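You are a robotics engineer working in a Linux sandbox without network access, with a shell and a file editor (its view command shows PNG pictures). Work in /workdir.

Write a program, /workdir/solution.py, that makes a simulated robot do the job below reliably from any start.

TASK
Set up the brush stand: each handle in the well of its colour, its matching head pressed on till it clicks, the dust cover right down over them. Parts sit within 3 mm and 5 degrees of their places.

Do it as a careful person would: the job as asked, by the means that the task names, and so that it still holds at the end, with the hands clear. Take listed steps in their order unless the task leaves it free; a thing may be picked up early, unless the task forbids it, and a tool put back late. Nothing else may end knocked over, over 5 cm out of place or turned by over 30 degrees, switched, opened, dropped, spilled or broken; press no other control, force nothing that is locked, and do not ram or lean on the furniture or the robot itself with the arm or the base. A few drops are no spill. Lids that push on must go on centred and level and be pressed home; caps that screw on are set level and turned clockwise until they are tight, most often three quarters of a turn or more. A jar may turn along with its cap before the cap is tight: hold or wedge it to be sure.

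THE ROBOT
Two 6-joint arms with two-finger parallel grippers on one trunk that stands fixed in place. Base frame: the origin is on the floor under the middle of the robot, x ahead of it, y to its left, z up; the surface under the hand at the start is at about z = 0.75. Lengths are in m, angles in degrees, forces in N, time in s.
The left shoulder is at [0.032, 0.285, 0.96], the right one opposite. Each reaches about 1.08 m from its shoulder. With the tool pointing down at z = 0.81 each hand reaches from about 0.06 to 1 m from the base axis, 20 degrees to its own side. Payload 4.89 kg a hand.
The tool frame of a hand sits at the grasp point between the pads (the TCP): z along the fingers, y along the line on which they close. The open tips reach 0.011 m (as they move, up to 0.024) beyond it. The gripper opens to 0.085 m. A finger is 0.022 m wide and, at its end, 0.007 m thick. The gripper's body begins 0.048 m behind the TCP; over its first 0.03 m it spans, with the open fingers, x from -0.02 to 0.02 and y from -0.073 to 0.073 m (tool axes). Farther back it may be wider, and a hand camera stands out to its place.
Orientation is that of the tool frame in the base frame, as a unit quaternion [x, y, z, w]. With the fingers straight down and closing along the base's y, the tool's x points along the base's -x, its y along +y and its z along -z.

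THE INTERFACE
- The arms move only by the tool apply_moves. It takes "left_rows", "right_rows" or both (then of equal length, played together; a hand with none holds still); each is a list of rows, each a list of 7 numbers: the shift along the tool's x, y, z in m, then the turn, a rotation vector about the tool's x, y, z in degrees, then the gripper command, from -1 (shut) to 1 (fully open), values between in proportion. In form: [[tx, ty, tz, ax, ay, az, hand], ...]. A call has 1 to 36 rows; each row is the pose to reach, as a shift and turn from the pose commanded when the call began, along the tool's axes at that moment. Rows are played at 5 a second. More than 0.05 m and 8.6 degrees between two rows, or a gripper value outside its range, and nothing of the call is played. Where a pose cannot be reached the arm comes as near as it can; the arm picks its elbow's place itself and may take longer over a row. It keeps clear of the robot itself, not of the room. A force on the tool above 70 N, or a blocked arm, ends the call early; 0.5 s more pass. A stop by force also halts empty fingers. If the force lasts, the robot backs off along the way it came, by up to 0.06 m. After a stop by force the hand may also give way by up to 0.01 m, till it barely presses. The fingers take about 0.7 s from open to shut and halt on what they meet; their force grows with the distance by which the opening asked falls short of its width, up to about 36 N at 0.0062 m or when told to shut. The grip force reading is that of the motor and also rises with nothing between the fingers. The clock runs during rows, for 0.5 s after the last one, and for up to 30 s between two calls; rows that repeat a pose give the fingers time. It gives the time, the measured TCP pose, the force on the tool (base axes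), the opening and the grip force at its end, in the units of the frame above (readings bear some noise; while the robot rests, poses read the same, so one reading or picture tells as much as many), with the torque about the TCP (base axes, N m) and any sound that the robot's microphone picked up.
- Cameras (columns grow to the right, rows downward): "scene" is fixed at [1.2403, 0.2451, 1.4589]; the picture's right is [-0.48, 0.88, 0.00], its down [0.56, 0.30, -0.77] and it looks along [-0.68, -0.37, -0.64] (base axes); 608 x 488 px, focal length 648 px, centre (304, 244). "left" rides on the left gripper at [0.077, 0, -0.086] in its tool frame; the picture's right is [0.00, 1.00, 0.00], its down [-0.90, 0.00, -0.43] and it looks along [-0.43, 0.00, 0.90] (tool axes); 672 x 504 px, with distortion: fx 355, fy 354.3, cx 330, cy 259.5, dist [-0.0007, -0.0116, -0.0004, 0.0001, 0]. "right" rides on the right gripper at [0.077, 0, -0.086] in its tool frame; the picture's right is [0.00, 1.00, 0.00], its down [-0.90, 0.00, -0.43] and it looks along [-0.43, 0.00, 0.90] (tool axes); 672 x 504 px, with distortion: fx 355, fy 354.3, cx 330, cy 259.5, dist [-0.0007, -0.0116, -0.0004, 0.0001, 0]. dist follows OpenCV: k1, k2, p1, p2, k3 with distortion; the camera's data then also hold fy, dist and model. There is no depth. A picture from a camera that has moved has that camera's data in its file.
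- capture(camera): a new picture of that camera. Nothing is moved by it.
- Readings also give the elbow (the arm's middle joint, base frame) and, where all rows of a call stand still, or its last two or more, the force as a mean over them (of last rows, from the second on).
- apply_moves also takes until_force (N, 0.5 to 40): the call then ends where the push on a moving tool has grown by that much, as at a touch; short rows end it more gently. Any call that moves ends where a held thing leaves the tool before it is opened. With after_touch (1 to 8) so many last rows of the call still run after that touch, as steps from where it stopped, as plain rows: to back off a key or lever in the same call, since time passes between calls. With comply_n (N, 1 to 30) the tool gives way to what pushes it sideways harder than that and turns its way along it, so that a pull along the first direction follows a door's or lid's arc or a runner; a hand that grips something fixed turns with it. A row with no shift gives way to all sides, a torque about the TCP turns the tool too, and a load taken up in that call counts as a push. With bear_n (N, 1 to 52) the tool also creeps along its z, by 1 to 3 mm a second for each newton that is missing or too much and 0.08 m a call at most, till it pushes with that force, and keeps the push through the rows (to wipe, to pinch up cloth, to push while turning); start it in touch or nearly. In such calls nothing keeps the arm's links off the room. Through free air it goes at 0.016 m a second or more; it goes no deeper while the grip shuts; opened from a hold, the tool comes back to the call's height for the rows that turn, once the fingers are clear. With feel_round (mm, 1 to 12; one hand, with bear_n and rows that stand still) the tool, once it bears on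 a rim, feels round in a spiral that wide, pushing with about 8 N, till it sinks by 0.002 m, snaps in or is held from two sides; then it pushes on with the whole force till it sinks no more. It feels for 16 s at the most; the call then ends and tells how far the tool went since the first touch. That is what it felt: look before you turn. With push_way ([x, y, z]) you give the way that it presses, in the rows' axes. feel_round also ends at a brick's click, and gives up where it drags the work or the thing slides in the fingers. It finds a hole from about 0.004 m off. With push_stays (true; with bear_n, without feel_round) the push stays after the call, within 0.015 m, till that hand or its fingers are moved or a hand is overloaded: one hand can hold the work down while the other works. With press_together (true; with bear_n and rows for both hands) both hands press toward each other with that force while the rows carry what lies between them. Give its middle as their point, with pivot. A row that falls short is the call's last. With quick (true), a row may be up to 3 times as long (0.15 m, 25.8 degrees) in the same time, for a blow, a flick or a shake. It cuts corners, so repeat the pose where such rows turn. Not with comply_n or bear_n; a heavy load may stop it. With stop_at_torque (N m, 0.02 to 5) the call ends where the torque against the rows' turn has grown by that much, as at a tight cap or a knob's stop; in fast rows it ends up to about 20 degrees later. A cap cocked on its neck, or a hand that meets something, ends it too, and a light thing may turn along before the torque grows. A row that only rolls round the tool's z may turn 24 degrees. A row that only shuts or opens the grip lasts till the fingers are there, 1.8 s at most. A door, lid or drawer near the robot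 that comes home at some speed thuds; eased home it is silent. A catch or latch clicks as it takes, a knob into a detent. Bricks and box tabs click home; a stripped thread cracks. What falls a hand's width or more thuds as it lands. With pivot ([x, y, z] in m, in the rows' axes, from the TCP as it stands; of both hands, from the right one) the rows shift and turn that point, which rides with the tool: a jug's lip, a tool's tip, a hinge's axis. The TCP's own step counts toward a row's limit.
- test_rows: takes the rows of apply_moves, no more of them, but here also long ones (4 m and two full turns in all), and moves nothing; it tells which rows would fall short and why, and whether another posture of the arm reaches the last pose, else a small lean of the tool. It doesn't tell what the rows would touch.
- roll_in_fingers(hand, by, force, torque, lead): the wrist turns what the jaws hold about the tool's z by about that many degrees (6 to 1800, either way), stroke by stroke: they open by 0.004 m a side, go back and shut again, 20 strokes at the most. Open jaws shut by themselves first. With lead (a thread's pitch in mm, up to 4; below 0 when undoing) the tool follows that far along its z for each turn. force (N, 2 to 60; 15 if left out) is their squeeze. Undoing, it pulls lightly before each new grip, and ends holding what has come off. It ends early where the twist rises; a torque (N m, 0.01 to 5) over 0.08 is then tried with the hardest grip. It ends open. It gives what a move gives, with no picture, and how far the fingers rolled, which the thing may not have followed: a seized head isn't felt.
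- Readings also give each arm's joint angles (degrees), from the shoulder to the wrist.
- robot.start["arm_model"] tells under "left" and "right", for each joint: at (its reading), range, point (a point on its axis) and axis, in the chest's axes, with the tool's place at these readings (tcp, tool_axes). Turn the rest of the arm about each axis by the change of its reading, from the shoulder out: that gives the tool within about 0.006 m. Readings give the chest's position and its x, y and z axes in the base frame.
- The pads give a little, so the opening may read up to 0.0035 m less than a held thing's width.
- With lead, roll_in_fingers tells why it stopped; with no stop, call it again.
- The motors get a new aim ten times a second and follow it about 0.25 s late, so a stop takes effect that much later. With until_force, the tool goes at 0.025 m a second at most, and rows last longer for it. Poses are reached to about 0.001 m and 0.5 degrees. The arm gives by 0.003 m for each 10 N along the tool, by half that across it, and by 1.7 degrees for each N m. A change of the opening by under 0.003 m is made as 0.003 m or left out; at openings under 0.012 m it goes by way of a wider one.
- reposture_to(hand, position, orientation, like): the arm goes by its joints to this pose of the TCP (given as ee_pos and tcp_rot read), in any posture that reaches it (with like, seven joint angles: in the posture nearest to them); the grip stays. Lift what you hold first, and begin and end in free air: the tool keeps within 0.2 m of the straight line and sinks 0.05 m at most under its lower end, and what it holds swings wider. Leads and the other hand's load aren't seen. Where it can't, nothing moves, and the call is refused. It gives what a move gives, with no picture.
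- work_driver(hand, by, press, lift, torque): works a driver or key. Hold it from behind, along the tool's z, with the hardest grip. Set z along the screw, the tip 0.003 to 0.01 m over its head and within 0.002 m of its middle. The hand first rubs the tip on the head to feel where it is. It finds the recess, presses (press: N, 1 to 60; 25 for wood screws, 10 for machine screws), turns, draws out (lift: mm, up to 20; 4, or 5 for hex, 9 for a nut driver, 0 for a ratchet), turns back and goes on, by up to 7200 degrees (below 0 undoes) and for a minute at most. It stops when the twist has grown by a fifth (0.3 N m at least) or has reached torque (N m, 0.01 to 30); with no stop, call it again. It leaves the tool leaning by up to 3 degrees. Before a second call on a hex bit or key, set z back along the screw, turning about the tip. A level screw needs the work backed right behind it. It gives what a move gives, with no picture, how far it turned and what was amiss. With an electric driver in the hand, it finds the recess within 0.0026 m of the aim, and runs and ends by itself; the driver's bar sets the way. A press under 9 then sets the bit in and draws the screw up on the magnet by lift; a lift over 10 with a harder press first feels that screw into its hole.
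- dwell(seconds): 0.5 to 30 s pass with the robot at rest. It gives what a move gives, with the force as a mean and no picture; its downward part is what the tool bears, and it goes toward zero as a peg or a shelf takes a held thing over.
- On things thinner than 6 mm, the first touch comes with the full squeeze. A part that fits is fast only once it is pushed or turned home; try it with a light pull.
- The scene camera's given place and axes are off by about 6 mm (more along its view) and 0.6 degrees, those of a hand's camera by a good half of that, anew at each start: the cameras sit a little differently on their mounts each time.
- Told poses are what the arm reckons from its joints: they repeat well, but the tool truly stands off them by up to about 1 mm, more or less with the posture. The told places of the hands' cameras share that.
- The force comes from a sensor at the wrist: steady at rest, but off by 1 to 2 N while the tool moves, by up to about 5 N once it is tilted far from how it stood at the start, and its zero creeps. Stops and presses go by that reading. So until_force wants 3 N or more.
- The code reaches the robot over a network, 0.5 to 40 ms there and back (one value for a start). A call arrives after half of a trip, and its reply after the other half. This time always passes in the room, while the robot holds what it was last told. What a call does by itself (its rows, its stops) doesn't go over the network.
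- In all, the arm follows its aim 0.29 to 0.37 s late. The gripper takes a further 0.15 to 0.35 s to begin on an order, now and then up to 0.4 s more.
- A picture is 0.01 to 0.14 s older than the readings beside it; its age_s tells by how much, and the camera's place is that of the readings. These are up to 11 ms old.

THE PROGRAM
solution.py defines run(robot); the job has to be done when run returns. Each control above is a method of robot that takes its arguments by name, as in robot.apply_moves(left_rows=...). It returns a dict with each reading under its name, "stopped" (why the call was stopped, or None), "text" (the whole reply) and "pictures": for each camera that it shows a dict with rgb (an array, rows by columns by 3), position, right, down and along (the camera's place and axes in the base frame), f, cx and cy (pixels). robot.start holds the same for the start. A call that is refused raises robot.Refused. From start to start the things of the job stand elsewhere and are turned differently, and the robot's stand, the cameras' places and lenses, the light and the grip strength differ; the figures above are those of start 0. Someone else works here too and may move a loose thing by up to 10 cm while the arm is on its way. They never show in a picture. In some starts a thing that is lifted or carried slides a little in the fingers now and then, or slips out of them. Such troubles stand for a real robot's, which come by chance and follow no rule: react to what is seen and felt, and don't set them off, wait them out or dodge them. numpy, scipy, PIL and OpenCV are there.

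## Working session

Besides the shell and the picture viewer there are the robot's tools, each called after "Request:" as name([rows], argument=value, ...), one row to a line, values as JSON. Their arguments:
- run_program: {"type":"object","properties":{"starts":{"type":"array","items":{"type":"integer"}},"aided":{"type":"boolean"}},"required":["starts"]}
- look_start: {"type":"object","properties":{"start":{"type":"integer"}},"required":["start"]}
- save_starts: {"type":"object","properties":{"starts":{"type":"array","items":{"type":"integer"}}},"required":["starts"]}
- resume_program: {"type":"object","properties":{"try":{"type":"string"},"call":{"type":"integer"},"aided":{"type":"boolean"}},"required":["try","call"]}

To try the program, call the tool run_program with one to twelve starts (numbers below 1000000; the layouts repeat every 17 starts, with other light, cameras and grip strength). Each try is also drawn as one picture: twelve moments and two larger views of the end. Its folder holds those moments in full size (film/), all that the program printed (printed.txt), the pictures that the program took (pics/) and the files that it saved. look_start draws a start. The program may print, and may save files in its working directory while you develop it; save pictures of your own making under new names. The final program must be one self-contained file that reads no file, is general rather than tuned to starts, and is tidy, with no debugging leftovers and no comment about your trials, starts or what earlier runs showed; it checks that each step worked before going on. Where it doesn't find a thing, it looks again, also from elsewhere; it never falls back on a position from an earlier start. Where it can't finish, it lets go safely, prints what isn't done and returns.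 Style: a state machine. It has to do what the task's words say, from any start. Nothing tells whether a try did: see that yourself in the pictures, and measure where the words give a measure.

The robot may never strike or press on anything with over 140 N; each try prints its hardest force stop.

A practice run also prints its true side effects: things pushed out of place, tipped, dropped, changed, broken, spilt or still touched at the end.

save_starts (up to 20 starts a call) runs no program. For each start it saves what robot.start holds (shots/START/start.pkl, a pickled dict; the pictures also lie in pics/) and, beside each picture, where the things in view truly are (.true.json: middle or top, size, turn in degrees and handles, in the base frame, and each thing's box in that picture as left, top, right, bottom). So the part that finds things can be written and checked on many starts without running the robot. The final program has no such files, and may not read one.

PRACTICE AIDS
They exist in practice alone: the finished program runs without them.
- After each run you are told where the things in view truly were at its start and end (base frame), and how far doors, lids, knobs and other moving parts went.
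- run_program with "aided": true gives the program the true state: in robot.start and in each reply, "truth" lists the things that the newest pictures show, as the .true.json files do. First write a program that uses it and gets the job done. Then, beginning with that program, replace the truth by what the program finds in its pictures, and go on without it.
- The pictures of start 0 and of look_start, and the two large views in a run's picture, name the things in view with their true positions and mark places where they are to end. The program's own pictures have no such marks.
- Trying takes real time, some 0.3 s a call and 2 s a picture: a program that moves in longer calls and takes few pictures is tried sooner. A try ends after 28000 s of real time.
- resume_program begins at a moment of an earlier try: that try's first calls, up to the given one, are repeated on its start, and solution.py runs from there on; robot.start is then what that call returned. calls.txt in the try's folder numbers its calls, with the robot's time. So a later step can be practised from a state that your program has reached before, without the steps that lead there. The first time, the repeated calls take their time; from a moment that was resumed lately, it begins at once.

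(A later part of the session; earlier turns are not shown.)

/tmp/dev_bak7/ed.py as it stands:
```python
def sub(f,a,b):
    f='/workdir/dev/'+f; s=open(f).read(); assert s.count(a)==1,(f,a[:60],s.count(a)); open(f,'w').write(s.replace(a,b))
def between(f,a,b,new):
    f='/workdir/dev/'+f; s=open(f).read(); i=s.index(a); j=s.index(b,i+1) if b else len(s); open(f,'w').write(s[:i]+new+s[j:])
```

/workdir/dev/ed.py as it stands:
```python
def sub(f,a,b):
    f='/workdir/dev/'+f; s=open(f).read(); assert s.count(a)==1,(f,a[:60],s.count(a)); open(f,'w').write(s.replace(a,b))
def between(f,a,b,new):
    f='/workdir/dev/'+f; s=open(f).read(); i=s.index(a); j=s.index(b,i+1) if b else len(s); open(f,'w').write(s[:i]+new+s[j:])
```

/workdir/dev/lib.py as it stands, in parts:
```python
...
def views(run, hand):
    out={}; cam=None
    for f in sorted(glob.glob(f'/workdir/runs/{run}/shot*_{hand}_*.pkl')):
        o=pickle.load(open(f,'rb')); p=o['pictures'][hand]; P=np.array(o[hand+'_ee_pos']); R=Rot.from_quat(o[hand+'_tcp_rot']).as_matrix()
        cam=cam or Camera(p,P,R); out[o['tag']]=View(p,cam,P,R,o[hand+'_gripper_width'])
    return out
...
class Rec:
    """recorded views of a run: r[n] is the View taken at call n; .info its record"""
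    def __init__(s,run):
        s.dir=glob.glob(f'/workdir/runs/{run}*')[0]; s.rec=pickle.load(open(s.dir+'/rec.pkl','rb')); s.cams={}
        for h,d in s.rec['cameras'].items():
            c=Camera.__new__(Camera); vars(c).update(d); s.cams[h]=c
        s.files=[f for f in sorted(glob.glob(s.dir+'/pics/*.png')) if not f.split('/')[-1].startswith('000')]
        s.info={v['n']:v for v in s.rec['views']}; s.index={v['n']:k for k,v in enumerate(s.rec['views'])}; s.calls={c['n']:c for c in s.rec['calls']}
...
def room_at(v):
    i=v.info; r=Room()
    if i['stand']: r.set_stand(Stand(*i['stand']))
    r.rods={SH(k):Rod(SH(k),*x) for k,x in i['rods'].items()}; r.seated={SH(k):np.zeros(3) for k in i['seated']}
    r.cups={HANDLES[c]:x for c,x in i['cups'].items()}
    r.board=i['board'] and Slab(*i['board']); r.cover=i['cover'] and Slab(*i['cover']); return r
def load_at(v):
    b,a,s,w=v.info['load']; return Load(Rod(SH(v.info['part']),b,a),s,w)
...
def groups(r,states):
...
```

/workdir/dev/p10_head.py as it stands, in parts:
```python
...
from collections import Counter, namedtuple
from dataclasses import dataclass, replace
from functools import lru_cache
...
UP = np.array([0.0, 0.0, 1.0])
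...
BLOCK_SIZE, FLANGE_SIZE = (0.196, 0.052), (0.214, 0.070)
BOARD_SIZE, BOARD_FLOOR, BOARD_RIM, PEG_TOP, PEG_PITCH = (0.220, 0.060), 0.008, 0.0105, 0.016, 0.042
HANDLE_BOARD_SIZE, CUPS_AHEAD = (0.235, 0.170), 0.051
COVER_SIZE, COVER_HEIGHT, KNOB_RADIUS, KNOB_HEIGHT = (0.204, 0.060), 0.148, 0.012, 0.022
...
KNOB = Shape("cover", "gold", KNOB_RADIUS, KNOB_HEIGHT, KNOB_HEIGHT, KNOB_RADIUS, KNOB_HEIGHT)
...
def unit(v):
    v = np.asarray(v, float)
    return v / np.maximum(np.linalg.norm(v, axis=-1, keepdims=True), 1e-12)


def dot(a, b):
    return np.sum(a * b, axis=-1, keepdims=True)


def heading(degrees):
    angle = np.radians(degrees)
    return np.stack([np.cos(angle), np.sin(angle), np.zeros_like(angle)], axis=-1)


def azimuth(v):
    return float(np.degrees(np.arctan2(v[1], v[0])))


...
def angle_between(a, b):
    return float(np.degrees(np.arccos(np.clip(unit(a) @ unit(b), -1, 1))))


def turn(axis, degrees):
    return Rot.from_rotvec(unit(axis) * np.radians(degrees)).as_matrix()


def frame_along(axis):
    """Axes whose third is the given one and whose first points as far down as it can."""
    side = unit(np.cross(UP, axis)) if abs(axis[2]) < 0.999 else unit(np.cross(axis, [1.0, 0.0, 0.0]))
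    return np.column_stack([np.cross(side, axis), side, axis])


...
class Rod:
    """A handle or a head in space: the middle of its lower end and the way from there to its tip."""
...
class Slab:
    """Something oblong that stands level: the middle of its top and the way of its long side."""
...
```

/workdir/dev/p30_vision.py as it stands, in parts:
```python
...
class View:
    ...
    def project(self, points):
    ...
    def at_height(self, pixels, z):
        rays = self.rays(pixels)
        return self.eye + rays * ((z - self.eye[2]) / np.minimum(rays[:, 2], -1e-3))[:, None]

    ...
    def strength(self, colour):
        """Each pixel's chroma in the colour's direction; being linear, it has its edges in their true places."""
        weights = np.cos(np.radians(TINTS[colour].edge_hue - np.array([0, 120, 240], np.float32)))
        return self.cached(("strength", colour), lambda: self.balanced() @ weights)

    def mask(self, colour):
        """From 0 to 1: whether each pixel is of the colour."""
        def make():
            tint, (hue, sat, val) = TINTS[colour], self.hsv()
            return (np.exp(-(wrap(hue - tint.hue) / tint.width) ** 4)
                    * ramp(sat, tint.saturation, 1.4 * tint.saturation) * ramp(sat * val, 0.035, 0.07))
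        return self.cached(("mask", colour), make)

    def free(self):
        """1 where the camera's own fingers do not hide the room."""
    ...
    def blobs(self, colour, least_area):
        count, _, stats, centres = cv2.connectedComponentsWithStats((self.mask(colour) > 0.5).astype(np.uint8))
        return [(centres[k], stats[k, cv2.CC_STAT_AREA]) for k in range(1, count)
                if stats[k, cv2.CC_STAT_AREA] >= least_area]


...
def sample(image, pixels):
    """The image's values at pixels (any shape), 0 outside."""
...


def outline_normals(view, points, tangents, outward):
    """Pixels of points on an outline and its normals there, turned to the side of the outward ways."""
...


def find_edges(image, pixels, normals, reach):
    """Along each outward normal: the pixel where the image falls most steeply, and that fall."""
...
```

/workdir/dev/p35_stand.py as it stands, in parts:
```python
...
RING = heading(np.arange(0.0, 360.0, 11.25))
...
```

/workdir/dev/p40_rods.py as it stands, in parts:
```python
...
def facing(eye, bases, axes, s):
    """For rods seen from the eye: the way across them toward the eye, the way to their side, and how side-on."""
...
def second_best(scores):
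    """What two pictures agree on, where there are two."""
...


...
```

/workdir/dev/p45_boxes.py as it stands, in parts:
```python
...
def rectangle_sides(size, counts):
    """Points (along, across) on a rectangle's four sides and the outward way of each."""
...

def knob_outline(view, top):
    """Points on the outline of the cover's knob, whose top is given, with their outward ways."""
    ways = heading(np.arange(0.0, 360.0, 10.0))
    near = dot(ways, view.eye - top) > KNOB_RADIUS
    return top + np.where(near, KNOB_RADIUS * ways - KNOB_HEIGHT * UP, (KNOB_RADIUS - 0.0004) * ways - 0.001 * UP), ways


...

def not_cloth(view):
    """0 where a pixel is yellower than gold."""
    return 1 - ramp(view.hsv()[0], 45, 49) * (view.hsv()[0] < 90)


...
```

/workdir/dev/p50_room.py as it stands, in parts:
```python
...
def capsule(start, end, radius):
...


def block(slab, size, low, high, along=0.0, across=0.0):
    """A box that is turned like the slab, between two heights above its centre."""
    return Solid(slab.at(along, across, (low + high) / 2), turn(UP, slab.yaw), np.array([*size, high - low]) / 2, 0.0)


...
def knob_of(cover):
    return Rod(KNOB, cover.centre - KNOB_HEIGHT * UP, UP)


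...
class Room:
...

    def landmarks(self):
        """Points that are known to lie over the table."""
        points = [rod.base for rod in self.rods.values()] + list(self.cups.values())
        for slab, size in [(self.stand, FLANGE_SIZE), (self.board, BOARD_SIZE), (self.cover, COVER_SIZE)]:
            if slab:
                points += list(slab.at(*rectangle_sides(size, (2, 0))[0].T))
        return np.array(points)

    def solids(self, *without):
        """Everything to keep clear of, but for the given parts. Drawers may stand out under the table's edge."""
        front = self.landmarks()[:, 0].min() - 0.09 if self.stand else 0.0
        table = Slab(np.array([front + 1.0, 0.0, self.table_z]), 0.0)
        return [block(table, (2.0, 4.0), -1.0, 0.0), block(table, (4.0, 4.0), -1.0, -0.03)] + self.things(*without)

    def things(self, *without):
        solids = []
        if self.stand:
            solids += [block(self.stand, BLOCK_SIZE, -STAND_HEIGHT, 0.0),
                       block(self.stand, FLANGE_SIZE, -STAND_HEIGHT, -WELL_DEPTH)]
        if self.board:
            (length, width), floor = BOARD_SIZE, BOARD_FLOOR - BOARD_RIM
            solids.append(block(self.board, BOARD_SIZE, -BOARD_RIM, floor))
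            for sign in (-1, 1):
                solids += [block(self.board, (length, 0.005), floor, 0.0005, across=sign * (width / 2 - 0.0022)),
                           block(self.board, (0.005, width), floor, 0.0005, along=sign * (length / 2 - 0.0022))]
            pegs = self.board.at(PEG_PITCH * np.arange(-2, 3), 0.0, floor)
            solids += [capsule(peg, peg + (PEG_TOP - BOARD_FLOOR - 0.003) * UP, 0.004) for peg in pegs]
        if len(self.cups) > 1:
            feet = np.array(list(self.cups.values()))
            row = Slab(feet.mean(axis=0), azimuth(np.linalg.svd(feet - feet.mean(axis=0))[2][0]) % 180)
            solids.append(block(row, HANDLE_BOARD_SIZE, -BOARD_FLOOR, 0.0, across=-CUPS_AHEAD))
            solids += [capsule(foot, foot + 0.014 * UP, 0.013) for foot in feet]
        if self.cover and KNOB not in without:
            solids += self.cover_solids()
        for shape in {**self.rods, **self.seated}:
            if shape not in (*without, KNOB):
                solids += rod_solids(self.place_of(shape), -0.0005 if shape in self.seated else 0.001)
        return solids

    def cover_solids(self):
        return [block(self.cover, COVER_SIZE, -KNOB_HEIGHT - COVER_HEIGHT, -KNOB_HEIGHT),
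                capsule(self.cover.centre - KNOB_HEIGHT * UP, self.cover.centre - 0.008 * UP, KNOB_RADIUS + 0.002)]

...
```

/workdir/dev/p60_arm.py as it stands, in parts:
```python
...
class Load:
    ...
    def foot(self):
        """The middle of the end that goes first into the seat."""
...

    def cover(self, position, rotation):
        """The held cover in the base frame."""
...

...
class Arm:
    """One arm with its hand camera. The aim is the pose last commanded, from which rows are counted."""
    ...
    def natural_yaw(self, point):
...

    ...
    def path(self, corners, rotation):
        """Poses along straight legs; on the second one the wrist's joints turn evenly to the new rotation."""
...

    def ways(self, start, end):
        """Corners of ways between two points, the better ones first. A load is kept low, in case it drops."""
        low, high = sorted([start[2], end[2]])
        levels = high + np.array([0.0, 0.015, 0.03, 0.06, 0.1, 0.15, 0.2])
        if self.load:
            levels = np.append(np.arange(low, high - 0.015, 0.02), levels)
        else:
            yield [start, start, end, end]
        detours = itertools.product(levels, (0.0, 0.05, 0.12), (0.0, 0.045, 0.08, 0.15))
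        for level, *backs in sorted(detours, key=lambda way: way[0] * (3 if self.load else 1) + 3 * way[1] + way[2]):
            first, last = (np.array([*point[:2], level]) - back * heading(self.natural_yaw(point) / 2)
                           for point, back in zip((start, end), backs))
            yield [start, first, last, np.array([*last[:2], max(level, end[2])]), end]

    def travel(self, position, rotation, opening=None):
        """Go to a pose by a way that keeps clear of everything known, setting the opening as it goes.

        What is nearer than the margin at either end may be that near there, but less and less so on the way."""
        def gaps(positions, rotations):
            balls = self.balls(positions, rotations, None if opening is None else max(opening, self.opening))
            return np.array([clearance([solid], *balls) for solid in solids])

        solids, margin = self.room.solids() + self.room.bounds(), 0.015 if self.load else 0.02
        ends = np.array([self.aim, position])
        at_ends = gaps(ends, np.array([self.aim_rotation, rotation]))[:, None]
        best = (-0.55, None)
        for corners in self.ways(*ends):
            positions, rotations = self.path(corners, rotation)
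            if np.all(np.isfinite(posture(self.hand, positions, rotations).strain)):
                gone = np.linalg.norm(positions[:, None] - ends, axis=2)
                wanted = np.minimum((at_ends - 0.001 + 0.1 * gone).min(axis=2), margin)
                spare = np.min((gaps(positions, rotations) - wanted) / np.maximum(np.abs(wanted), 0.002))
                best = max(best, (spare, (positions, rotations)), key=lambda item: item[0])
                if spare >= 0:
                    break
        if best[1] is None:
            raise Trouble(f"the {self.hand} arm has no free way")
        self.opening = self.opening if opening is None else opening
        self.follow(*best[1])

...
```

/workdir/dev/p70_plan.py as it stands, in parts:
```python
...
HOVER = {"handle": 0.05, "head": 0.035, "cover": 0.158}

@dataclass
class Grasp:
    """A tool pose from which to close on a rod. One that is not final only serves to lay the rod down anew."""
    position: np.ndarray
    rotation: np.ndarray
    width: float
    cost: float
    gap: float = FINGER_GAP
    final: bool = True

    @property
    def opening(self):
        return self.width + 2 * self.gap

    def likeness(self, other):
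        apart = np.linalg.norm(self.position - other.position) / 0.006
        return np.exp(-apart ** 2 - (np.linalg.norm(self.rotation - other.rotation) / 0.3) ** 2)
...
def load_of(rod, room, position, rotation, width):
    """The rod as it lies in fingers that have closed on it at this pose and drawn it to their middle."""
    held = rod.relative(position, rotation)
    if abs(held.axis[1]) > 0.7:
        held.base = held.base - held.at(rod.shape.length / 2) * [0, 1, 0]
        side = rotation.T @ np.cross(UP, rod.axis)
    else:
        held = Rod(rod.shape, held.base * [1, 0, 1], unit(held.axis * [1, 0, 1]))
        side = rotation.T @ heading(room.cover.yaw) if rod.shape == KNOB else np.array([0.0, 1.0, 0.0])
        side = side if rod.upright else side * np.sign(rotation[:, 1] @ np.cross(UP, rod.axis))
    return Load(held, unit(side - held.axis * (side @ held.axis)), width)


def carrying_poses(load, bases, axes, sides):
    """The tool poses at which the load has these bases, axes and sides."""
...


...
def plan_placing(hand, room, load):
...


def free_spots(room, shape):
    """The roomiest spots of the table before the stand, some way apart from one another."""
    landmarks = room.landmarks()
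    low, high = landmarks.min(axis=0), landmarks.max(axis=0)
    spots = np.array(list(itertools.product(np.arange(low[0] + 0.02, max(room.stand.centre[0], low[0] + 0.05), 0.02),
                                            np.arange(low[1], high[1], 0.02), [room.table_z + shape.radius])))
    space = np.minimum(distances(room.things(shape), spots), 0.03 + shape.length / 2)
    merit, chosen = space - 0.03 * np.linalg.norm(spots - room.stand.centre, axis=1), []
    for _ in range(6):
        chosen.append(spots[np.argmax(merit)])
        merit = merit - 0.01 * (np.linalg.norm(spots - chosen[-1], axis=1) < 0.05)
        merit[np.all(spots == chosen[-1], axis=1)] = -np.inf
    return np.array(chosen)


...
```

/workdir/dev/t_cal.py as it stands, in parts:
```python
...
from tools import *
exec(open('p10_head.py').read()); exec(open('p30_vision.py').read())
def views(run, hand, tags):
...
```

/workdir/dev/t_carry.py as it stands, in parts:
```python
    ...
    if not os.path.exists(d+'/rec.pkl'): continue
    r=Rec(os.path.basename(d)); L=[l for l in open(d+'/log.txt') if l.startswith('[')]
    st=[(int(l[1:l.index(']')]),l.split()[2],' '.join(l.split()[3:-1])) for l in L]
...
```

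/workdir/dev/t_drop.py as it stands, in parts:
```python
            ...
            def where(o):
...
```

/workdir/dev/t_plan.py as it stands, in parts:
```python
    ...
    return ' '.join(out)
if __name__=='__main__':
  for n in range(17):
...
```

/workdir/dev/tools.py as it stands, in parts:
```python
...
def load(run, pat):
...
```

View /workdir/view/a.png

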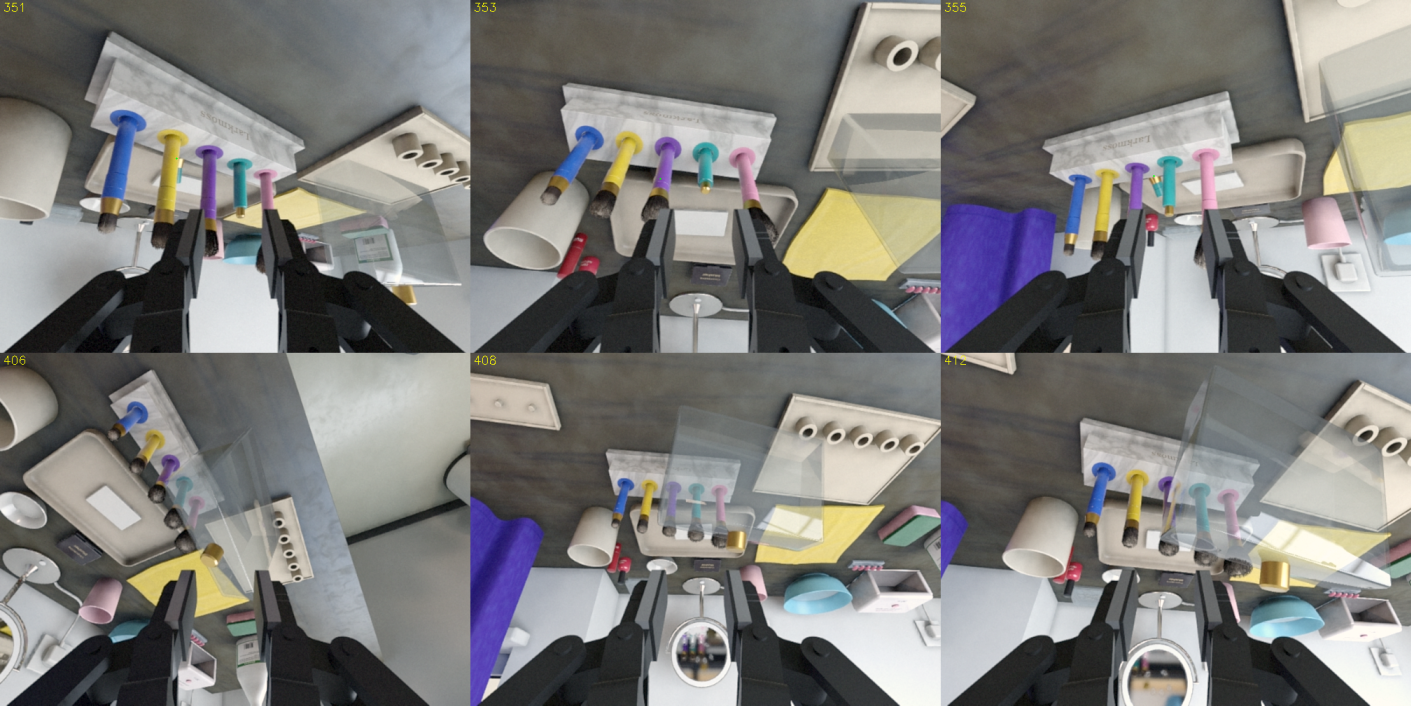

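```bash
cd /workdir/dev && cat t_plan.py | head -60; cat > t_ways.py <<'E'
"""replan every recorded carry offline; report height and edge distance"""
from lib import *
import os
from multiprocessing import Pool
def cases(pat):
    for d in sorted(glob.glob('/workdir/runs/'+pat+'*')):
        if not os.path.exists(d+'/rec.pkl'): continue
        r=Rec(os.path.basename(d)); L=[l for l in open(d+'/log.txt') if l.startswith('[')]
        st=[(int(l[1:l.index(']')]),l.split()[2]) for l in L]
        for (_,s0),(n0,s) in zip(st,st[1:]):
            if s=='carry' and s0=='take':
                vs=[n for n in r.info if n<=n0 and r.info[n]['load']]
                if vs and n0-vs[-1]<4: yield os.path.basename(d),r.info[vs[-1]],r.calls[max(k for k in r.calls if k<=n0)]['o'],r.info[[n for n in r.info if n<vs[-1]][-1]]
class V: pass
def plan(case):
    name,i,o,before=case; v=V(); v.info=i; room=room_at(v); load=load_at(v); hand=i['hand']
    if load.rod.shape==KNOB: room.cover_home=Slab(*before['cover'])
    arm=Arm.__new__(Arm); arm.hand,arm.room,arm.load,arm.opening=hand,room,load,0.0
    arm.aim=np.array(o[hand+'_ee_pos']); arm.aim_rotation=Rot.from_quat(o[hand+'_tcp_rot']).as_matrix()
    got=[]; arm.follow=lambda p,r: got.append((p,r))
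    cost,seat,side=plan_placing(hand,room,load); t=time.time()
    try: arm.travel(*carrying_poses(load,seat.base+HOVER[load.rod.shape.kind]*UP,UP,side))
    except Trouble as e: return name,load.rod.shape,None
    P,R=got[0]; F=P+R@load.foot(); front=room.landmarks()[:,0].min()
    return name,load.rod.shape,(len(P),(F[:,2].mean()-.75)*100,(F[:,2].max()-.75)*100,(F[:,0].min()-front)*100,(F[:,0].mean()-front)*100,time.time()-t)
if __name__=='__main__':
    C=[c for p in sys.argv[1:] for c in cases(p)]; out=Pool(2).map(plan,C)
    for kind in ('handle','head','cover'):
        A=np.array([x for _,s,x in out if s.kind==kind and x]); print(kind,len(A),'fail',sum(s.kind==kind and not x for _,s,x in out),'rows,zmean,zmax,xmin,xmean,cpu: mean',A.mean(0).round(1),'min',A.min(0).round(1),'max',A.max(0).round(1))
    for n,s,x in out:
        if x and (x[3]<1.5 or x[2]>dict(handle=9,head=14,cover=19)[s.kind]): print(n,s,np.round(x,1))
E
python3 t_ways.py 016 017 018
```

```text
from lib import *
import json
def things(n):
    seen=[]
    for f in sorted(glob.glob(f'/workdir/shots/{n}/pics/*.true.json')):
        for t in json.load(open(f))['things']:
            if not any(t['name']==u['name'] and t['centre']==u['centre'] for u in seen): seen.append(t)
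    by={}
    for t in seen: by.setdefault(t['name'],[]).append(t)
    return by
def room_of(n, az=0):
    by=things(n); room=Room()
    s=by['brush stand'][0]; room.set_stand(Stand(np.array([*s['centre'][:2],.792]),s['yaw'],COLOURS))
    b=by['brush head board'][0]; room.board=Slab(np.array([*b['centre'][:2],.75+BOARD_RIM]),b['yaw'])
    c=by['dust cover'][0]; room.cover=Slab(np.array([*c['centre'][:2],.928]),c['yaw'])
    for col,h in zip(('purple','pink','yellow','blue','teal'),sorted(by['brush handle'],key=lambda t:t['centre'][1])):
        foot=np.array([*h['centre'][:2],.758]); room.rods[HANDLES[col]]=Rod(HANDLES[col],foot,UP); room.cups[col]=foot
    for col in COLOURS:
        t=by[NAMES[col]+' brush head'][0]; sh=HEADS[col]; tilt=np.radians(t['tilt'])
        ax=UP*np.cos(tilt)+heading(float(az))*np.sin(tilt)
        room.rods[sh]=Rod(sh,np.array(t['centre'])-ax*sh.length/2,ax)
    return room
def best(room,shape,final=True):
    out=[]
    for hand in ('left','right'):
        g=plan_grasp(hand,room,room.place_of(shape),())
        out.append(f"{hand[0]}:{g.cost:.1f}" if g else f"{hand[0]}:-")
    return ' '.join(out)
if __name__=='__main__':
  for n in range(17):
    room=room_of(n); t0=time.time(); print('--',n)
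    print('  handles',' | '.join([ (best(room,HANDLES[c]), room.seated.__setitem__(HANDLES[c],np.zeros(3)), room.rods.pop(HANDLES[c]))[0] for c in COLOURS]))
    o=[]
    for c in COLOURS:
        if room.rods[HEADS[c]].upright: o.append(c+' '+best(room,HEADS[c]))
        room.seated[HEADS[c]]=np.zeros(3); room.rods.pop(HEADS[c])
    print('  heads',' | '.join(o))
    print('  cover',best(room,KNOB),f'{time.time()-t0:.1f}s')
handle 125 fail 0 rows,zmean,zmax,xmin,xmean,cpu: mean [19.3  6.3  6.5  4.   8.   0. ] min [ 9.   4.5  6.2 -2.6  3.1  0. ] max [33.  11.2 13.   8.4 12.6  0.1]
head 114 fail 1 rows,zmean,zmax,xmin,xmean,cpu: mean [25.6  7.6 12.6  4.2  7.7  0.1] min [11.   4.6 12.4 -7.7 -0.7  0. ] max [49.  24.1 28.  17.2 22.3  0.9]
cover 22 fail 0 rows,zmean,zmax,xmin,xmean,cpu: mean [28.5 10.1 17.   2.3  6.2  0.2] min [20.   7.5 17.  -3.   2.7  0. ] max [32.  15.5 17.2 11.9 12.1  0.5]
016_start100 blue handle [23.   6.2  6.2  1.2  5.8  0. ]
016_start100 teal handle [20.   6.2  6.2  0.   5.3  0. ]
016_start100 yellow head [37.   5.5 12.4 -1.8  1.6  0.1]
016_start100 dust cover [32.   9.  17.  -1.8  2.8  0.3]
016_start100 dust cover [31.   9.2 17.  -1.8  2.8  0.3]
016_start20 purple handle [16.   6.2  6.2  0.9  8.5  0. ]
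016_start20 pink handle [24.   6.2  6.2  1.2  8.1  0. ]
016_start20 yellow handle [21.   6.2  6.2  1.5  6.3  0. ]
016_start20 blue handle [25.   6.2  6.2  0.7  3.4  0.1]
016_start20 teal handle [29.   6.1  6.2 -2.6  5.6  0.1]
016_start205 yellow head [33.   5.1 12.5 -3.5  3.2  0. ]
016_start205 blue head [38.   6.3 12.5 -0.8  2.8  0.2]
016_start205 dust cover [31.  10.4 17.  -1.5  4.1  0.2]
016_start307 yellow head [34.   6.1 12.5 -4.2  4.2  0. ]
016_start307 dust cover [32.  10.2 17.  -1.6  4.1  0.2]
016_start31 yellow handle [21.  11.1 12.2  5.8  9.4  0.1]
016_start31 teal handle [23.  11.1 12.2  4.6  5.5  0.1]
016_start31 blue handle [24.  11.2 12.2  5.5 11.4  0.1]
016_start31 teal head [49.   6.6 12.4 -7.7  0.7  0.1]
016_start31 pink head [19.   6.6 12.4 -4.2 -0.4  0. ]
017_start1001 blue handle [23.   6.2  6.2  1.2  5.8  0. ]
017_start1001 teal handle [20.   6.2  6.2 -0.   5.2  0. ]
017_start1001 dust cover [32.   9.  17.  -1.8  2.9  0.3]
017_start1002 teal head [23.   9.5 12.5 -1.2  6.   0.1]
017_start1005 purple handle [14.   6.2  6.2  0.7  8.4  0. ]
017_start1005 pink handle [16.   6.2  6.2  0.8  6.9  0. ]
017_start1005 yellow handle [22.   6.2  6.2  0.9  5.9  0. ]
017_start1005 blue handle [26.   6.2  6.2  1.1  5.5  0. ]
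017_start1005 teal handle [26.   6.2  6.2  1.2  3.6  0.1]
017_start1007 dust cover [28.  10.7 17.   1.2  6.7  0.2]
017_start1008 dust cover [27.   9.4 17.   1.4  4.5  0.5]
017_start1008 dust cover [29.  10.5 17.  -3.   2.7  0.3]
017_start1010 purple handle [13.   6.2  6.2  0.4  6.5  0. ]
017_start1010 pink handle [14.   6.2  6.2  0.3  5.8  0. ]
017_start1010 yellow handle [21.   6.2  6.2  0.2  4.9  0. ]
017_start1010 blue handle [24.   6.2  6.2  0.1  4.7  0. ]
017_start1010 teal handle [22.   6.2  6.2  0.   3.6  0. ]
017_start1010 blue handle [31.   7.5  9.9  2.   4.6  0.1]
017_start1010 blue head [38.   7.1 12.5 -2.6  1.3  0.1]
017_start1010 dust cover [30.   9.3 17.  -2.3  2.9  0.1]
017_start307 blue head [38.   6.3 12.5 -0.9  2.7  0.2]
017_start307 dust cover [31.  10.3 17.  -1.5  4.1  0.2]
017_start307 dust cover [32.  10.2 17.  -1.6  4.2  0.2]
018_start1014 pink head [23.   6.9 12.5 -3.5  5.8  0. ]
018_start1014 pink head [24.   7.8 12.5  1.2  5.6  0. ]
018_start1014 blue head [36.   5.4 12.5 -4.2 -0.7  0.1]
018_start1014 blue head [13.   7.9 12.5 -2.7  3.1  0. ]
018_start1014 dust cover [27.  10.8 17.  -2.1  3.1  0.2]
018_start1017 teal handle [19.   6.1  6.2  0.5  3.1  0.1]
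018_start1017 teal handle [33.  10.3 13.   1.3  4.4  0.1]
018_start1020 teal head [49.  24.1 28.  17.2 22.3  0.9]
018_start1021 pink handle [31.   7.4  9.9  5.9 10.1  0.1]
018_start1021 pink handle [31.   7.4  9.9  6.  10.1  0.1]
018_start1021 pink handle [31.   7.4  9.9  6.  10.1  0.1]
018_start1023 purple handle [16.   6.2  6.2  0.9  8.6  0. ]
018_start1023 pink handle [24.   6.2  6.2  1.1  8.   0. ]
018_start1023 yellow handle [21.   6.2  6.2  1.5  6.2  0. ]
018_start1023 blue handle [25.   6.2  6.2  0.6  3.3  0. ]
018_start1023 teal handle [29.   6.2  6.2 -2.5  5.5  0.1]
018_start1023 dust cover [28.   8.6 17.   1.5  5.4  0.1]
```

```bash
cd /workdir/dev && python3 - <<'E'
from ed import *
sub('p10_head.py','from dataclasses import dataclass, replace','from dataclasses import dataclass, field, replace')
between('p10_head.py','@dataclass\nclass Slab:','@dataclass\nclass Stand','''@dataclass
class Slab:
    """Something oblong: the middle of its top, the way of its long side and, if it leans, its own up."""
    centre: np.ndarray
    yaw: float
    up: np.ndarray = field(default_factory=UP.copy, kw_only=True)

    def axes(self):
        along = unit(np.cross(heading(self.yaw + 90), self.up))
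        return np.column_stack([along, np.cross(self.up, along), self.up])

    def at(self, along, across=0.0, up=0.0):
        return self.centre + np.stack(np.broadcast_arrays(along, across, up), axis=-1) @ self.axes().T


''')
sub('p50_room.py','turn(UP, slab.yaw), np.array','slab.axes(), np.array')
sub('p50_room.py','return Rod(KNOB, cover.centre - KNOB_HEIGHT * UP, UP)','return Rod(KNOB, cover.at(0.0, up=-KNOB_HEIGHT), cover.up)')
between('p50_room.py','    def landmarks(self):','    def solids(self','''    def handle_board(self):
        """The board that the handles stood on, by the row of its cups."""
        if len(self.cups) < 2:
            return None
        feet = np.array(list(self.cups.values()))
        row = Slab(feet.mean(axis=0), azimuth(np.linalg.svd(feet - feet.mean(axis=0))[2][0]) % 180)
        return Slab(row.at(0.0, -CUPS_AHEAD), row.yaw)

    def landmarks(self):
        """Points that are known to lie over the table."""
        points = [rod.base for rod in self.rods.values()]
        for slab, size in [(self.stand, FLANGE_SIZE), (self.board, BOARD_SIZE), (self.cover, COVER_SIZE),
                           (self.handle_board(), HANDLE_BOARD_SIZE)]:
            if slab:
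                points += list(slab.at(*rectangle_sides(size, (2, 0))[0].T))
        return np.array(points)

''')
between('p50_room.py','        if len(self.cups) > 1:','        if self.cover and KNOB','''        if handle_board := self.handle_board():
            solids.append(block(handle_board, HANDLE_BOARD_SIZE, -BOARD_FLOOR, 0.0))
            solids += [capsule(foot, foot + 0.014 * UP, 0.013) for foot in self.cups.values()]
''')
sub('p50_room.py','capsule(self.cover.centre - KNOB_HEIGHT * UP, self.cover.centre - 0.008 * UP, KNOB_RADIUS + 0.002)]','capsule(*knob_of(self.cover).at([0.0, KNOB_HEIGHT - 0.008]), KNOB_RADIUS + 0.002)]')
sub('p70_plan.py','rotation.T @ heading(room.cover.yaw) if','rotation.T @ room.cover.axes()[:, 0] if')
between('p60_arm.py','    def ways(self','    def travel(self','''    def ways(self, start, end):
        """Corners of ways between two points, the better ones first.

        A load may drop, so it is kept low and away from the table's edge."""
        low, high = sorted([start[2], end[2]])
        levels, edge = high + np.array([0.0, 0.015, 0.03, 0.06, 0.1, 0.15, 0.2]), 0.0
        if self.load:
            levels = np.append(np.arange(low, high - 0.015, 0.02), levels)
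            edge = min(start[0], end[0], self.room.landmarks()[:, 0].min() + 0.04)
        ways = [] if self.load else [(0.0, [start, start, end, end])]
        for level, *backs in itertools.product(levels, (0.0, 0.05, 0.12), (0.0, 0.045, 0.065, 0.09, 0.15)):
            first, last = (np.array([*point[:2], level]) - back * heading(self.natural_yaw(point) / 2)
                           for point, back in zip((start, end), backs))
            cost = level * (3 if self.load else 1) + 3 * backs[0] + backs[1] + 12 * (edge - min(first[0], last[0], edge))
            ways.append((cost, [start, first, last, np.array([*last[:2], max(level, end[2])]), end]))
        return [corners for _, corners in sorted(ways, key=lambda way: way[0])]

''')
E
python3 t_ways.py 016 017 018 | cut -c1-200; cat t_cover.py | head -30; grep -n "handle board" ../all_truth.txt | head -20
```

```text
handle 125 fail 0 rows,zmean,zmax,xmin,xmean,cpu: mean [19.3  6.5  6.7  5.2  9.1  0. ] min [9.  4.4 6.2 1.3 4.4 0. ] max [33.  11.2 13.   8.9 12.9  0.1]
head 114 fail 1 rows,zmean,zmax,xmin,xmean,cpu: mean [25.3  7.7 12.6  6.1  9.6  0.1] min [ 9.   4.6 12.4 -2.9  3.5  0. ] max [49.  24.1 28.  17.2 22.3  1. ]
cover 22 fail 0 rows,zmean,zmax,xmin,xmean,cpu: mean [25.4 11.  17.   8.5 10.4  0.3] min [19.   7.8 17.   4.8  7.   0. ] max [30.  15.5 17.2 13.8 14.   0.5]
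016_start20 blue handle [26.  11.1 12.2  4.4  9.   0.1]
016_start205 yellow head [34.   5.3 12.5 -2.5  3.9  0. ]
016_start205 blue head [39.   6.5 12.5  1.4  4.7  0.3]
016_start307 yellow head [36.   5.  12.5 -2.9  3.5  0. ]
016_start31 yellow handle [21.  11.1 12.2  5.8  9.4  0.1]
016_start31 teal handle [23.  11.1 12.2  4.6  5.5  0. ]
016_start31 blue handle [24.  11.2 12.2  5.5 11.4  0.1]
017_start1002 teal head [23.   9.5 12.5 -0.6  6.6  0.1]
017_start1010 blue handle [31.   7.5  9.9  5.5  8.   0.1]
017_start307 blue head [39.   6.5 12.5  1.4  4.7  0.3]
018_start1014 pink head [23.   6.9 12.5 -0.1  9.2  0. ]
018_start1014 blue head [13.   7.1 12.5  0.7  6.9  0. ]
018_start1017 teal handle [23.  11.2 12.2  4.9  5.6  0. ]
018_start1017 teal handle [33.  10.3 13.   1.3  4.4  0.1]
018_start1020 teal head [49.  24.1 28.  17.2 22.3  1. ]
018_start1021 pink handle [31.   7.4  9.9  5.9 10.1  0.1]
018_start1021 pink handle [31.   7.4  9.9  6.  10.1  0.1]
018_start1021 pink handle [31.   7.4  9.9  6.  10.1  0.1]
018_start1023 blue handle [26.  11.1 12.2  4.3  7.9  0.1]
from lib import *
ims=[]
for r in [0,2,6,8,11,16]:
    run=f'004_start{r}'; T=truth(run); V,st=calibrated(run,'right'); W=[V[t] for t in ['heads_a','heads_b','heads_c']]
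    t=T['brush head board'][0]; t0=time.time()
    for w in [W,W[1:],[V['surveyR']]]:
        b=find_board(w,.75); print(r,'board',b and ((b.centre-t['centre']-.008*UP)*1e3,round(wrap(b.yaw-t['yaw'],180),2)),end=' ')
    print(round(time.time()-t0,2))
    V,st=calibrated(run,'left'); W=[V[t] for t in ['cover_a','cover_b']]; t=T['dust cover'][0]; t0=time.time()
    c=find_cover(W,.928)
    if c is None: print('no cover'); continue
    print('   cover',(c.centre-t['centre']-.085*UP)*1e3,round(wrap(c.yaw-t['yaw'],180),2),[np.round(cover_yaw([v],c.centre),2) for v in W+[V['handles_a'],V['handles_b']]],[round(float(knob_likeness(v,c.centre)),2) for v in W],round(time.time()-t0,2))
    if r in (0,8):
      for v in W:
        k=2; im=cv2.resize(show(v),None,fx=k,fy=k,interpolation=cv2.INTER_CUBIC)
        for e in cover_edges(c):
            for p in v.project(e[0]+np.linspace(0,1,14)[:,None]*(e[1]-e[0])): cv2.circle(im,tuple(np.round((p+.5)*k-.5).astype(int).tolist()),1,(255,0,0),-1)
        for p in v.project(knob_outline(v,c.centre)[0]): cv2.circle(im,tuple(np.round((p+.5)*k-.5).astype(int).tolist()),1,(255,0,0),-1)
        ims.append(im[:600,300:1100])
save('g1',grid(ims,2))
15:handle board         (0.777, 0.148, 0.765) [0.235, 0.17, 0.03] -82.0 0 [0.75, 0.78] slr
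32:handle board         (0.827, 0.222, 0.765) [0.235, 0.17, 0.03] -91.0 0 [0.75, 0.78] slr
48:handle board         (0.797, 0.158, 0.765) [0.235, 0.17, 0.03] -92.0 0 [0.75, 0.78] slr
65:handle board         (0.793, 0.22, 0.765) [0.235, 0.17, 0.03] -94.0 0 [0.75, 0.78] slr
83:handle board         (0.681, 0.37, 0.765) [0.235, 0.17, 0.03] -81.0 0 [0.75, 0.78] slr
100:handle board         (0.772, 0.15, 0.765) [0.235, 0.17, 0.03] -93.0 0 [0.75, 0.78] slr
116:handle board         (0.84, 0.264, 0.765) [0.235, 0.17, 0.03] -89.0 0 [0.75, 0.78] slr
132:handle board         (0.754, 0.101, 0.765) [0.235, 0.17, 0.03] -89.0 0 [0.75, 0.78] slr
148:handle board         (0.715, 0.251, 0.765) [0.235, 0.17, 0.03] -82.0 0 [0.75, 0.78] slr
182:handle board         (0.726, 0.203, 0.765) [0.235, 0.17, 0.03] -85.0 0 [0.75, 0.78] slr
198:handle board         (0.792, 0.272, 0.765) [0.235, 0.17, 0.03] -91.0 0 [0.75, 0.78] slr
231:handle board         (0.745, 0.204, 0.765) [0.235, 0.17, 0.03] -97.0 0 [0.75, 0.78] slr
249:handle board         (0.836, 0.18, 0.765) [0.235, 0.17, 0.03] -86.0 0 [0.75, 0.78] slr
266:handle board         (0.824, 0.162, 0.765) [0.235, 0.17, 0.03] -73.0 0 [0.75, 0.78] slr
282:handle board         (0.838, 0.133, 0.765) [0.235, 0.17, 0.03] -96.0 0 [0.75, 0.78] slr
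```

```bash
cd /workdir/dev && python3 - <<'E'
from ed import *
sub('p70_plan.py','np.arange(low[0] + 0.02, max(room.stand.centre[0], low[0] + 0.05), 0.02),','np.arange(low[0] + 0.03, max(room.stand.centre[0], low[0] + 0.06), 0.02),')
sub('p60_arm.py','''            cost = level * (3 if self.load else 1) + 3 * backs[0] + backs[1] + 12 * (edge - min(first[0], last[0], edge))
''','''            beyond_edge = max(edge - min(first[0], last[0]), 0.0)
            cost = level * (3 if self.load else 1) + 3 * backs[0] + backs[1] + 12 * beyond_edge
''')
between('p45_boxes.py','def knob_outline','def not_cloth','''def knob_outline(view, knob):
    """Points on the outline of the cover's knob, with their outward ways."""
    ways, top = RING @ frame_along(knob.axis).T, knob.at(KNOB_HEIGHT)
    near = dot(ways, view.eye - top) > KNOB_RADIUS
    return np.where(near, knob.base + KNOB_RADIUS * ways, top - 0.001 * knob.axis + (KNOB_RADIUS - 0.0004) * ways), ways


def knob_likeness(view, knob):
    pixels = view.project(knob_outline(view, knob)[0])
    middle = pixels.mean(axis=0)
    core, rim, outside = (sample(view.mask("gold"), middle + (pixels - middle) * k).mean() for k in (0.4, 0.8, 1.3))
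    return (core + rim) / 2 - outside


def knob_edges(view, knob, reach):
    """The points of the knob's outline that the picture shows clearly, with their edge pixels and normals."""
    points, ways = knob_outline(view, knob)
    side = facing(view.eye, knob.base, knob.axis, KNOB_HEIGHT)[1]
    flank = knob.at(np.linspace(0.003, KNOB_HEIGHT - 0.003, 6))
    tangents = np.concatenate([np.cross(knob.axis, ways), np.tile(knob.axis, (12, 1))])
    ways = np.concatenate([ways, np.repeat([side, -side], 6, axis=0)])
    points = np.concatenate([points, flank + KNOB_RADIUS * side, flank - KNOB_RADIUS * side])
    pixels, normals = outline_normals(view, points, tangents, ways)
    edges, fall = find_edges(view.strength("gold") * not_cloth(view), pixels, normals, reach)
    good = (fall > 0.03) & (sample(view.free(), pixels) > 0.99)
    return points[good], edges[good], normals[good]


def fit_knob(views, knob, lean_slack):
    """The knob, moved so that its outline lies on the pictures' edges, or None; the slack is the doubt in its lean."""
    def posed(x):
        axis = unit([*x[3:5], 1.0])
        return Rod(KNOB, x[:3] - KNOB_HEIGHT / 2 * axis, axis)

    def misfit(x):
        moved = posed(x)
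        swing = Rot.from_rotvec(np.cross(knob.axis, moved.axis)).as_matrix()
        errors = [dot(view.project(moved.base + (points - knob.base) @ swing.T) - edges, normals)[:, 0] + x[5]
                  for view, (points, edges, normals) in found]
        return np.concatenate(errors + [[(x[2] - height) / 0.01, x[5]], x[3:5] / lean_slack])

    x = np.array([*knob.at(KNOB_HEIGHT / 2), 0.0, 0.0, 0.0])
    height = x[2]
    for reach in (7, 5, 4, 2.5):
        found = [(view, knob_edges(view, knob, reach)) for view in views]
        if sum(len(edges[0]) for _, edges in found) < 25:
            return None
        x = least_squares(misfit, x, loss="cauchy", f_scale=reach / 4, x_scale=[1e-3] * 3 + [0.05] * 2 + [1]).x
        knob = posed(x)
    return knob


''')
E
cat > t_knob.py <<'E'
from lib import *
import os
for d in sorted(glob.glob('/workdir/runs/'+sys.argv[1]+'*')):
    if not os.path.exists(d+'/rec.pkl'): continue
    r=Rec(os.path.basename(d)); out=[]
    for g in groups(r,('calibrate','locate','survey','inspect')):
        g=g[-2:]; V=[r[n] for n in g]; i=V[-1].info; t=i['truth'].get('dust cover')
        if not t or len(g)<2 or not (i['part']==('cover','gold')): continue
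        tops=[view.at_height(pixel, z - 0.008)[0] + 0.008 * UP for view in V for pixel, _ in view.blobs("gold", 150) for z in .928 + np.array([-0.01, 0.0, 0.015, 0.03])]
        K=[Rod(KNOB,p-KNOB_HEIGHT*UP,UP) for p in tops]; s=[second_best([knob_likeness(v,k) for v in V]) for k in K]
        if not K or max(s)<.2: continue
        k=K[int(np.argmax(s))]; a=fit_knob(V,k,1.0); b=fit_knob(V,k,1e-4)
        if a and b: out.append(f"{g[0]}: {angle_between(a.axis,UP):.1f}/{t['tilt']} e{(1000*(b.at(KNOB_HEIGHT-.085)-t['centre'])).round(1)}"+(f" free e{(1000*(a.at(KNOB_HEIGHT-.085)-t['centre'])).round(1)}" if t['tilt']>2 else ''))
    print(os.path.basename(d),' | '.join(out[:4]))
E
python3 t_knob.py 01[678]
```

```text
016_start100 248: 5.5/0 e[ 0.3 -1.1 -0.7] | 340: 3.6/1 e[-1.2 -0.7 -0.3] | 358: 1.1/0 e[-0.4 -0.3 -0.4]
016_start20 230: 2.4/0 e[ 0.3  0.4 -0.4] | 248: 1.9/0 e[ 0.3  0.2 -0.7]
016_start205 253: 3.7/0 e[-0.7  0.4 -0.1] | 271: 2.9/0 e[ 0.3  0.3 -0.7]
016_start23 312: 2.5/0 e[ 0.6  0.4 -0.5] | 333: 1.1/0 e[ 0.5  0.7 -0.2]
016_start307 435: 1.3/0 e[ 0.9  0.6 -0.9]
016_start31 237: 2.7/0 e[ 1.1  0.4 -0.6] | 255: 1.5/0 e[-0.1 -0.9 -0.3]
017_start1001 249: 3.7/0 e[ 0.4 -0.3 -0.7] | 273: 1.7/0 e[ 0.5 -0.1 -0.7]
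017_start1002 229: 2.5/0 e[-0.1  0.1 -0.3] | 247: 1.3/0 e[0.  0.9 0.2]
017_start1003 227: 1.8/0 e[ 0.4 -0.4 -1.3] | 245: 0.6/0 e[-0.3  0.3 -0.1]
017_start1005 266: 2.4/0 e[-0.6  2.  -0.7] | 284: 1.7/0 e[-0.6  1.5 -0.1]
017_start1007 237: 0.0/0 e[-0.3  0.6 -0.7] | 255: 1.1/0 e[-0.4  0.3 -0.4]
017_start1008 225: 2.2/0 e[-1.   0.8 -0.8] | 299: 1.0/0 e[-0.3  0.9 -0.9] | 317: 0.7/0 e[-0.5  0.3 -0.3]
017_start1010 313: 1.2/0 e[-0.3  1.1 -0.8] | 331: 0.7/0 e[ 0.1  0.8 -1.6]
017_start1011 256: 2.8/0 e[ 0.5 -0.3 -0.5] | 274: 1.4/0 e[-0.3  0.2  0.4]
017_start1012 
017_start307 289: 2.5/0 e[-1.1 -0.3  0.6] | 301: 1.2/0 e[ 0.4 -0.3 -0.6] | 311: 2.8/0 e[ 0.8 -0.1 -0.9] | 329: 1.9/0 e[ 0.4  0.3 -0.7]
018_start1013 
018_start1014 455: 1.0/0 e[ 0.9 -0.8 -1. ]
018_start1015 
018_start1016 393: 3.0/0 e[ 0.1 -0.   0.2] | 406: 19.8/22 e[27.7 -8.8 -6.6] free e[ 3.2  1.6 -0.5] | 412: 23.7/22 e[ 16.3 -18.5  -5.6] free e[28.5 12.2  1.6]
018_start1017 
018_start1020 
018_start1021 
018_start1023 416: 2.8/0 e[ 0.2  0.1 -1.1] | 429: 0.6/1 e[ 0.6  2.  -2.6] | 439: 1.8/1 e[-0.2  1.5 -1.6] | 461: 1.4/1 e[ 0.6 -0.6 -2. ]
```

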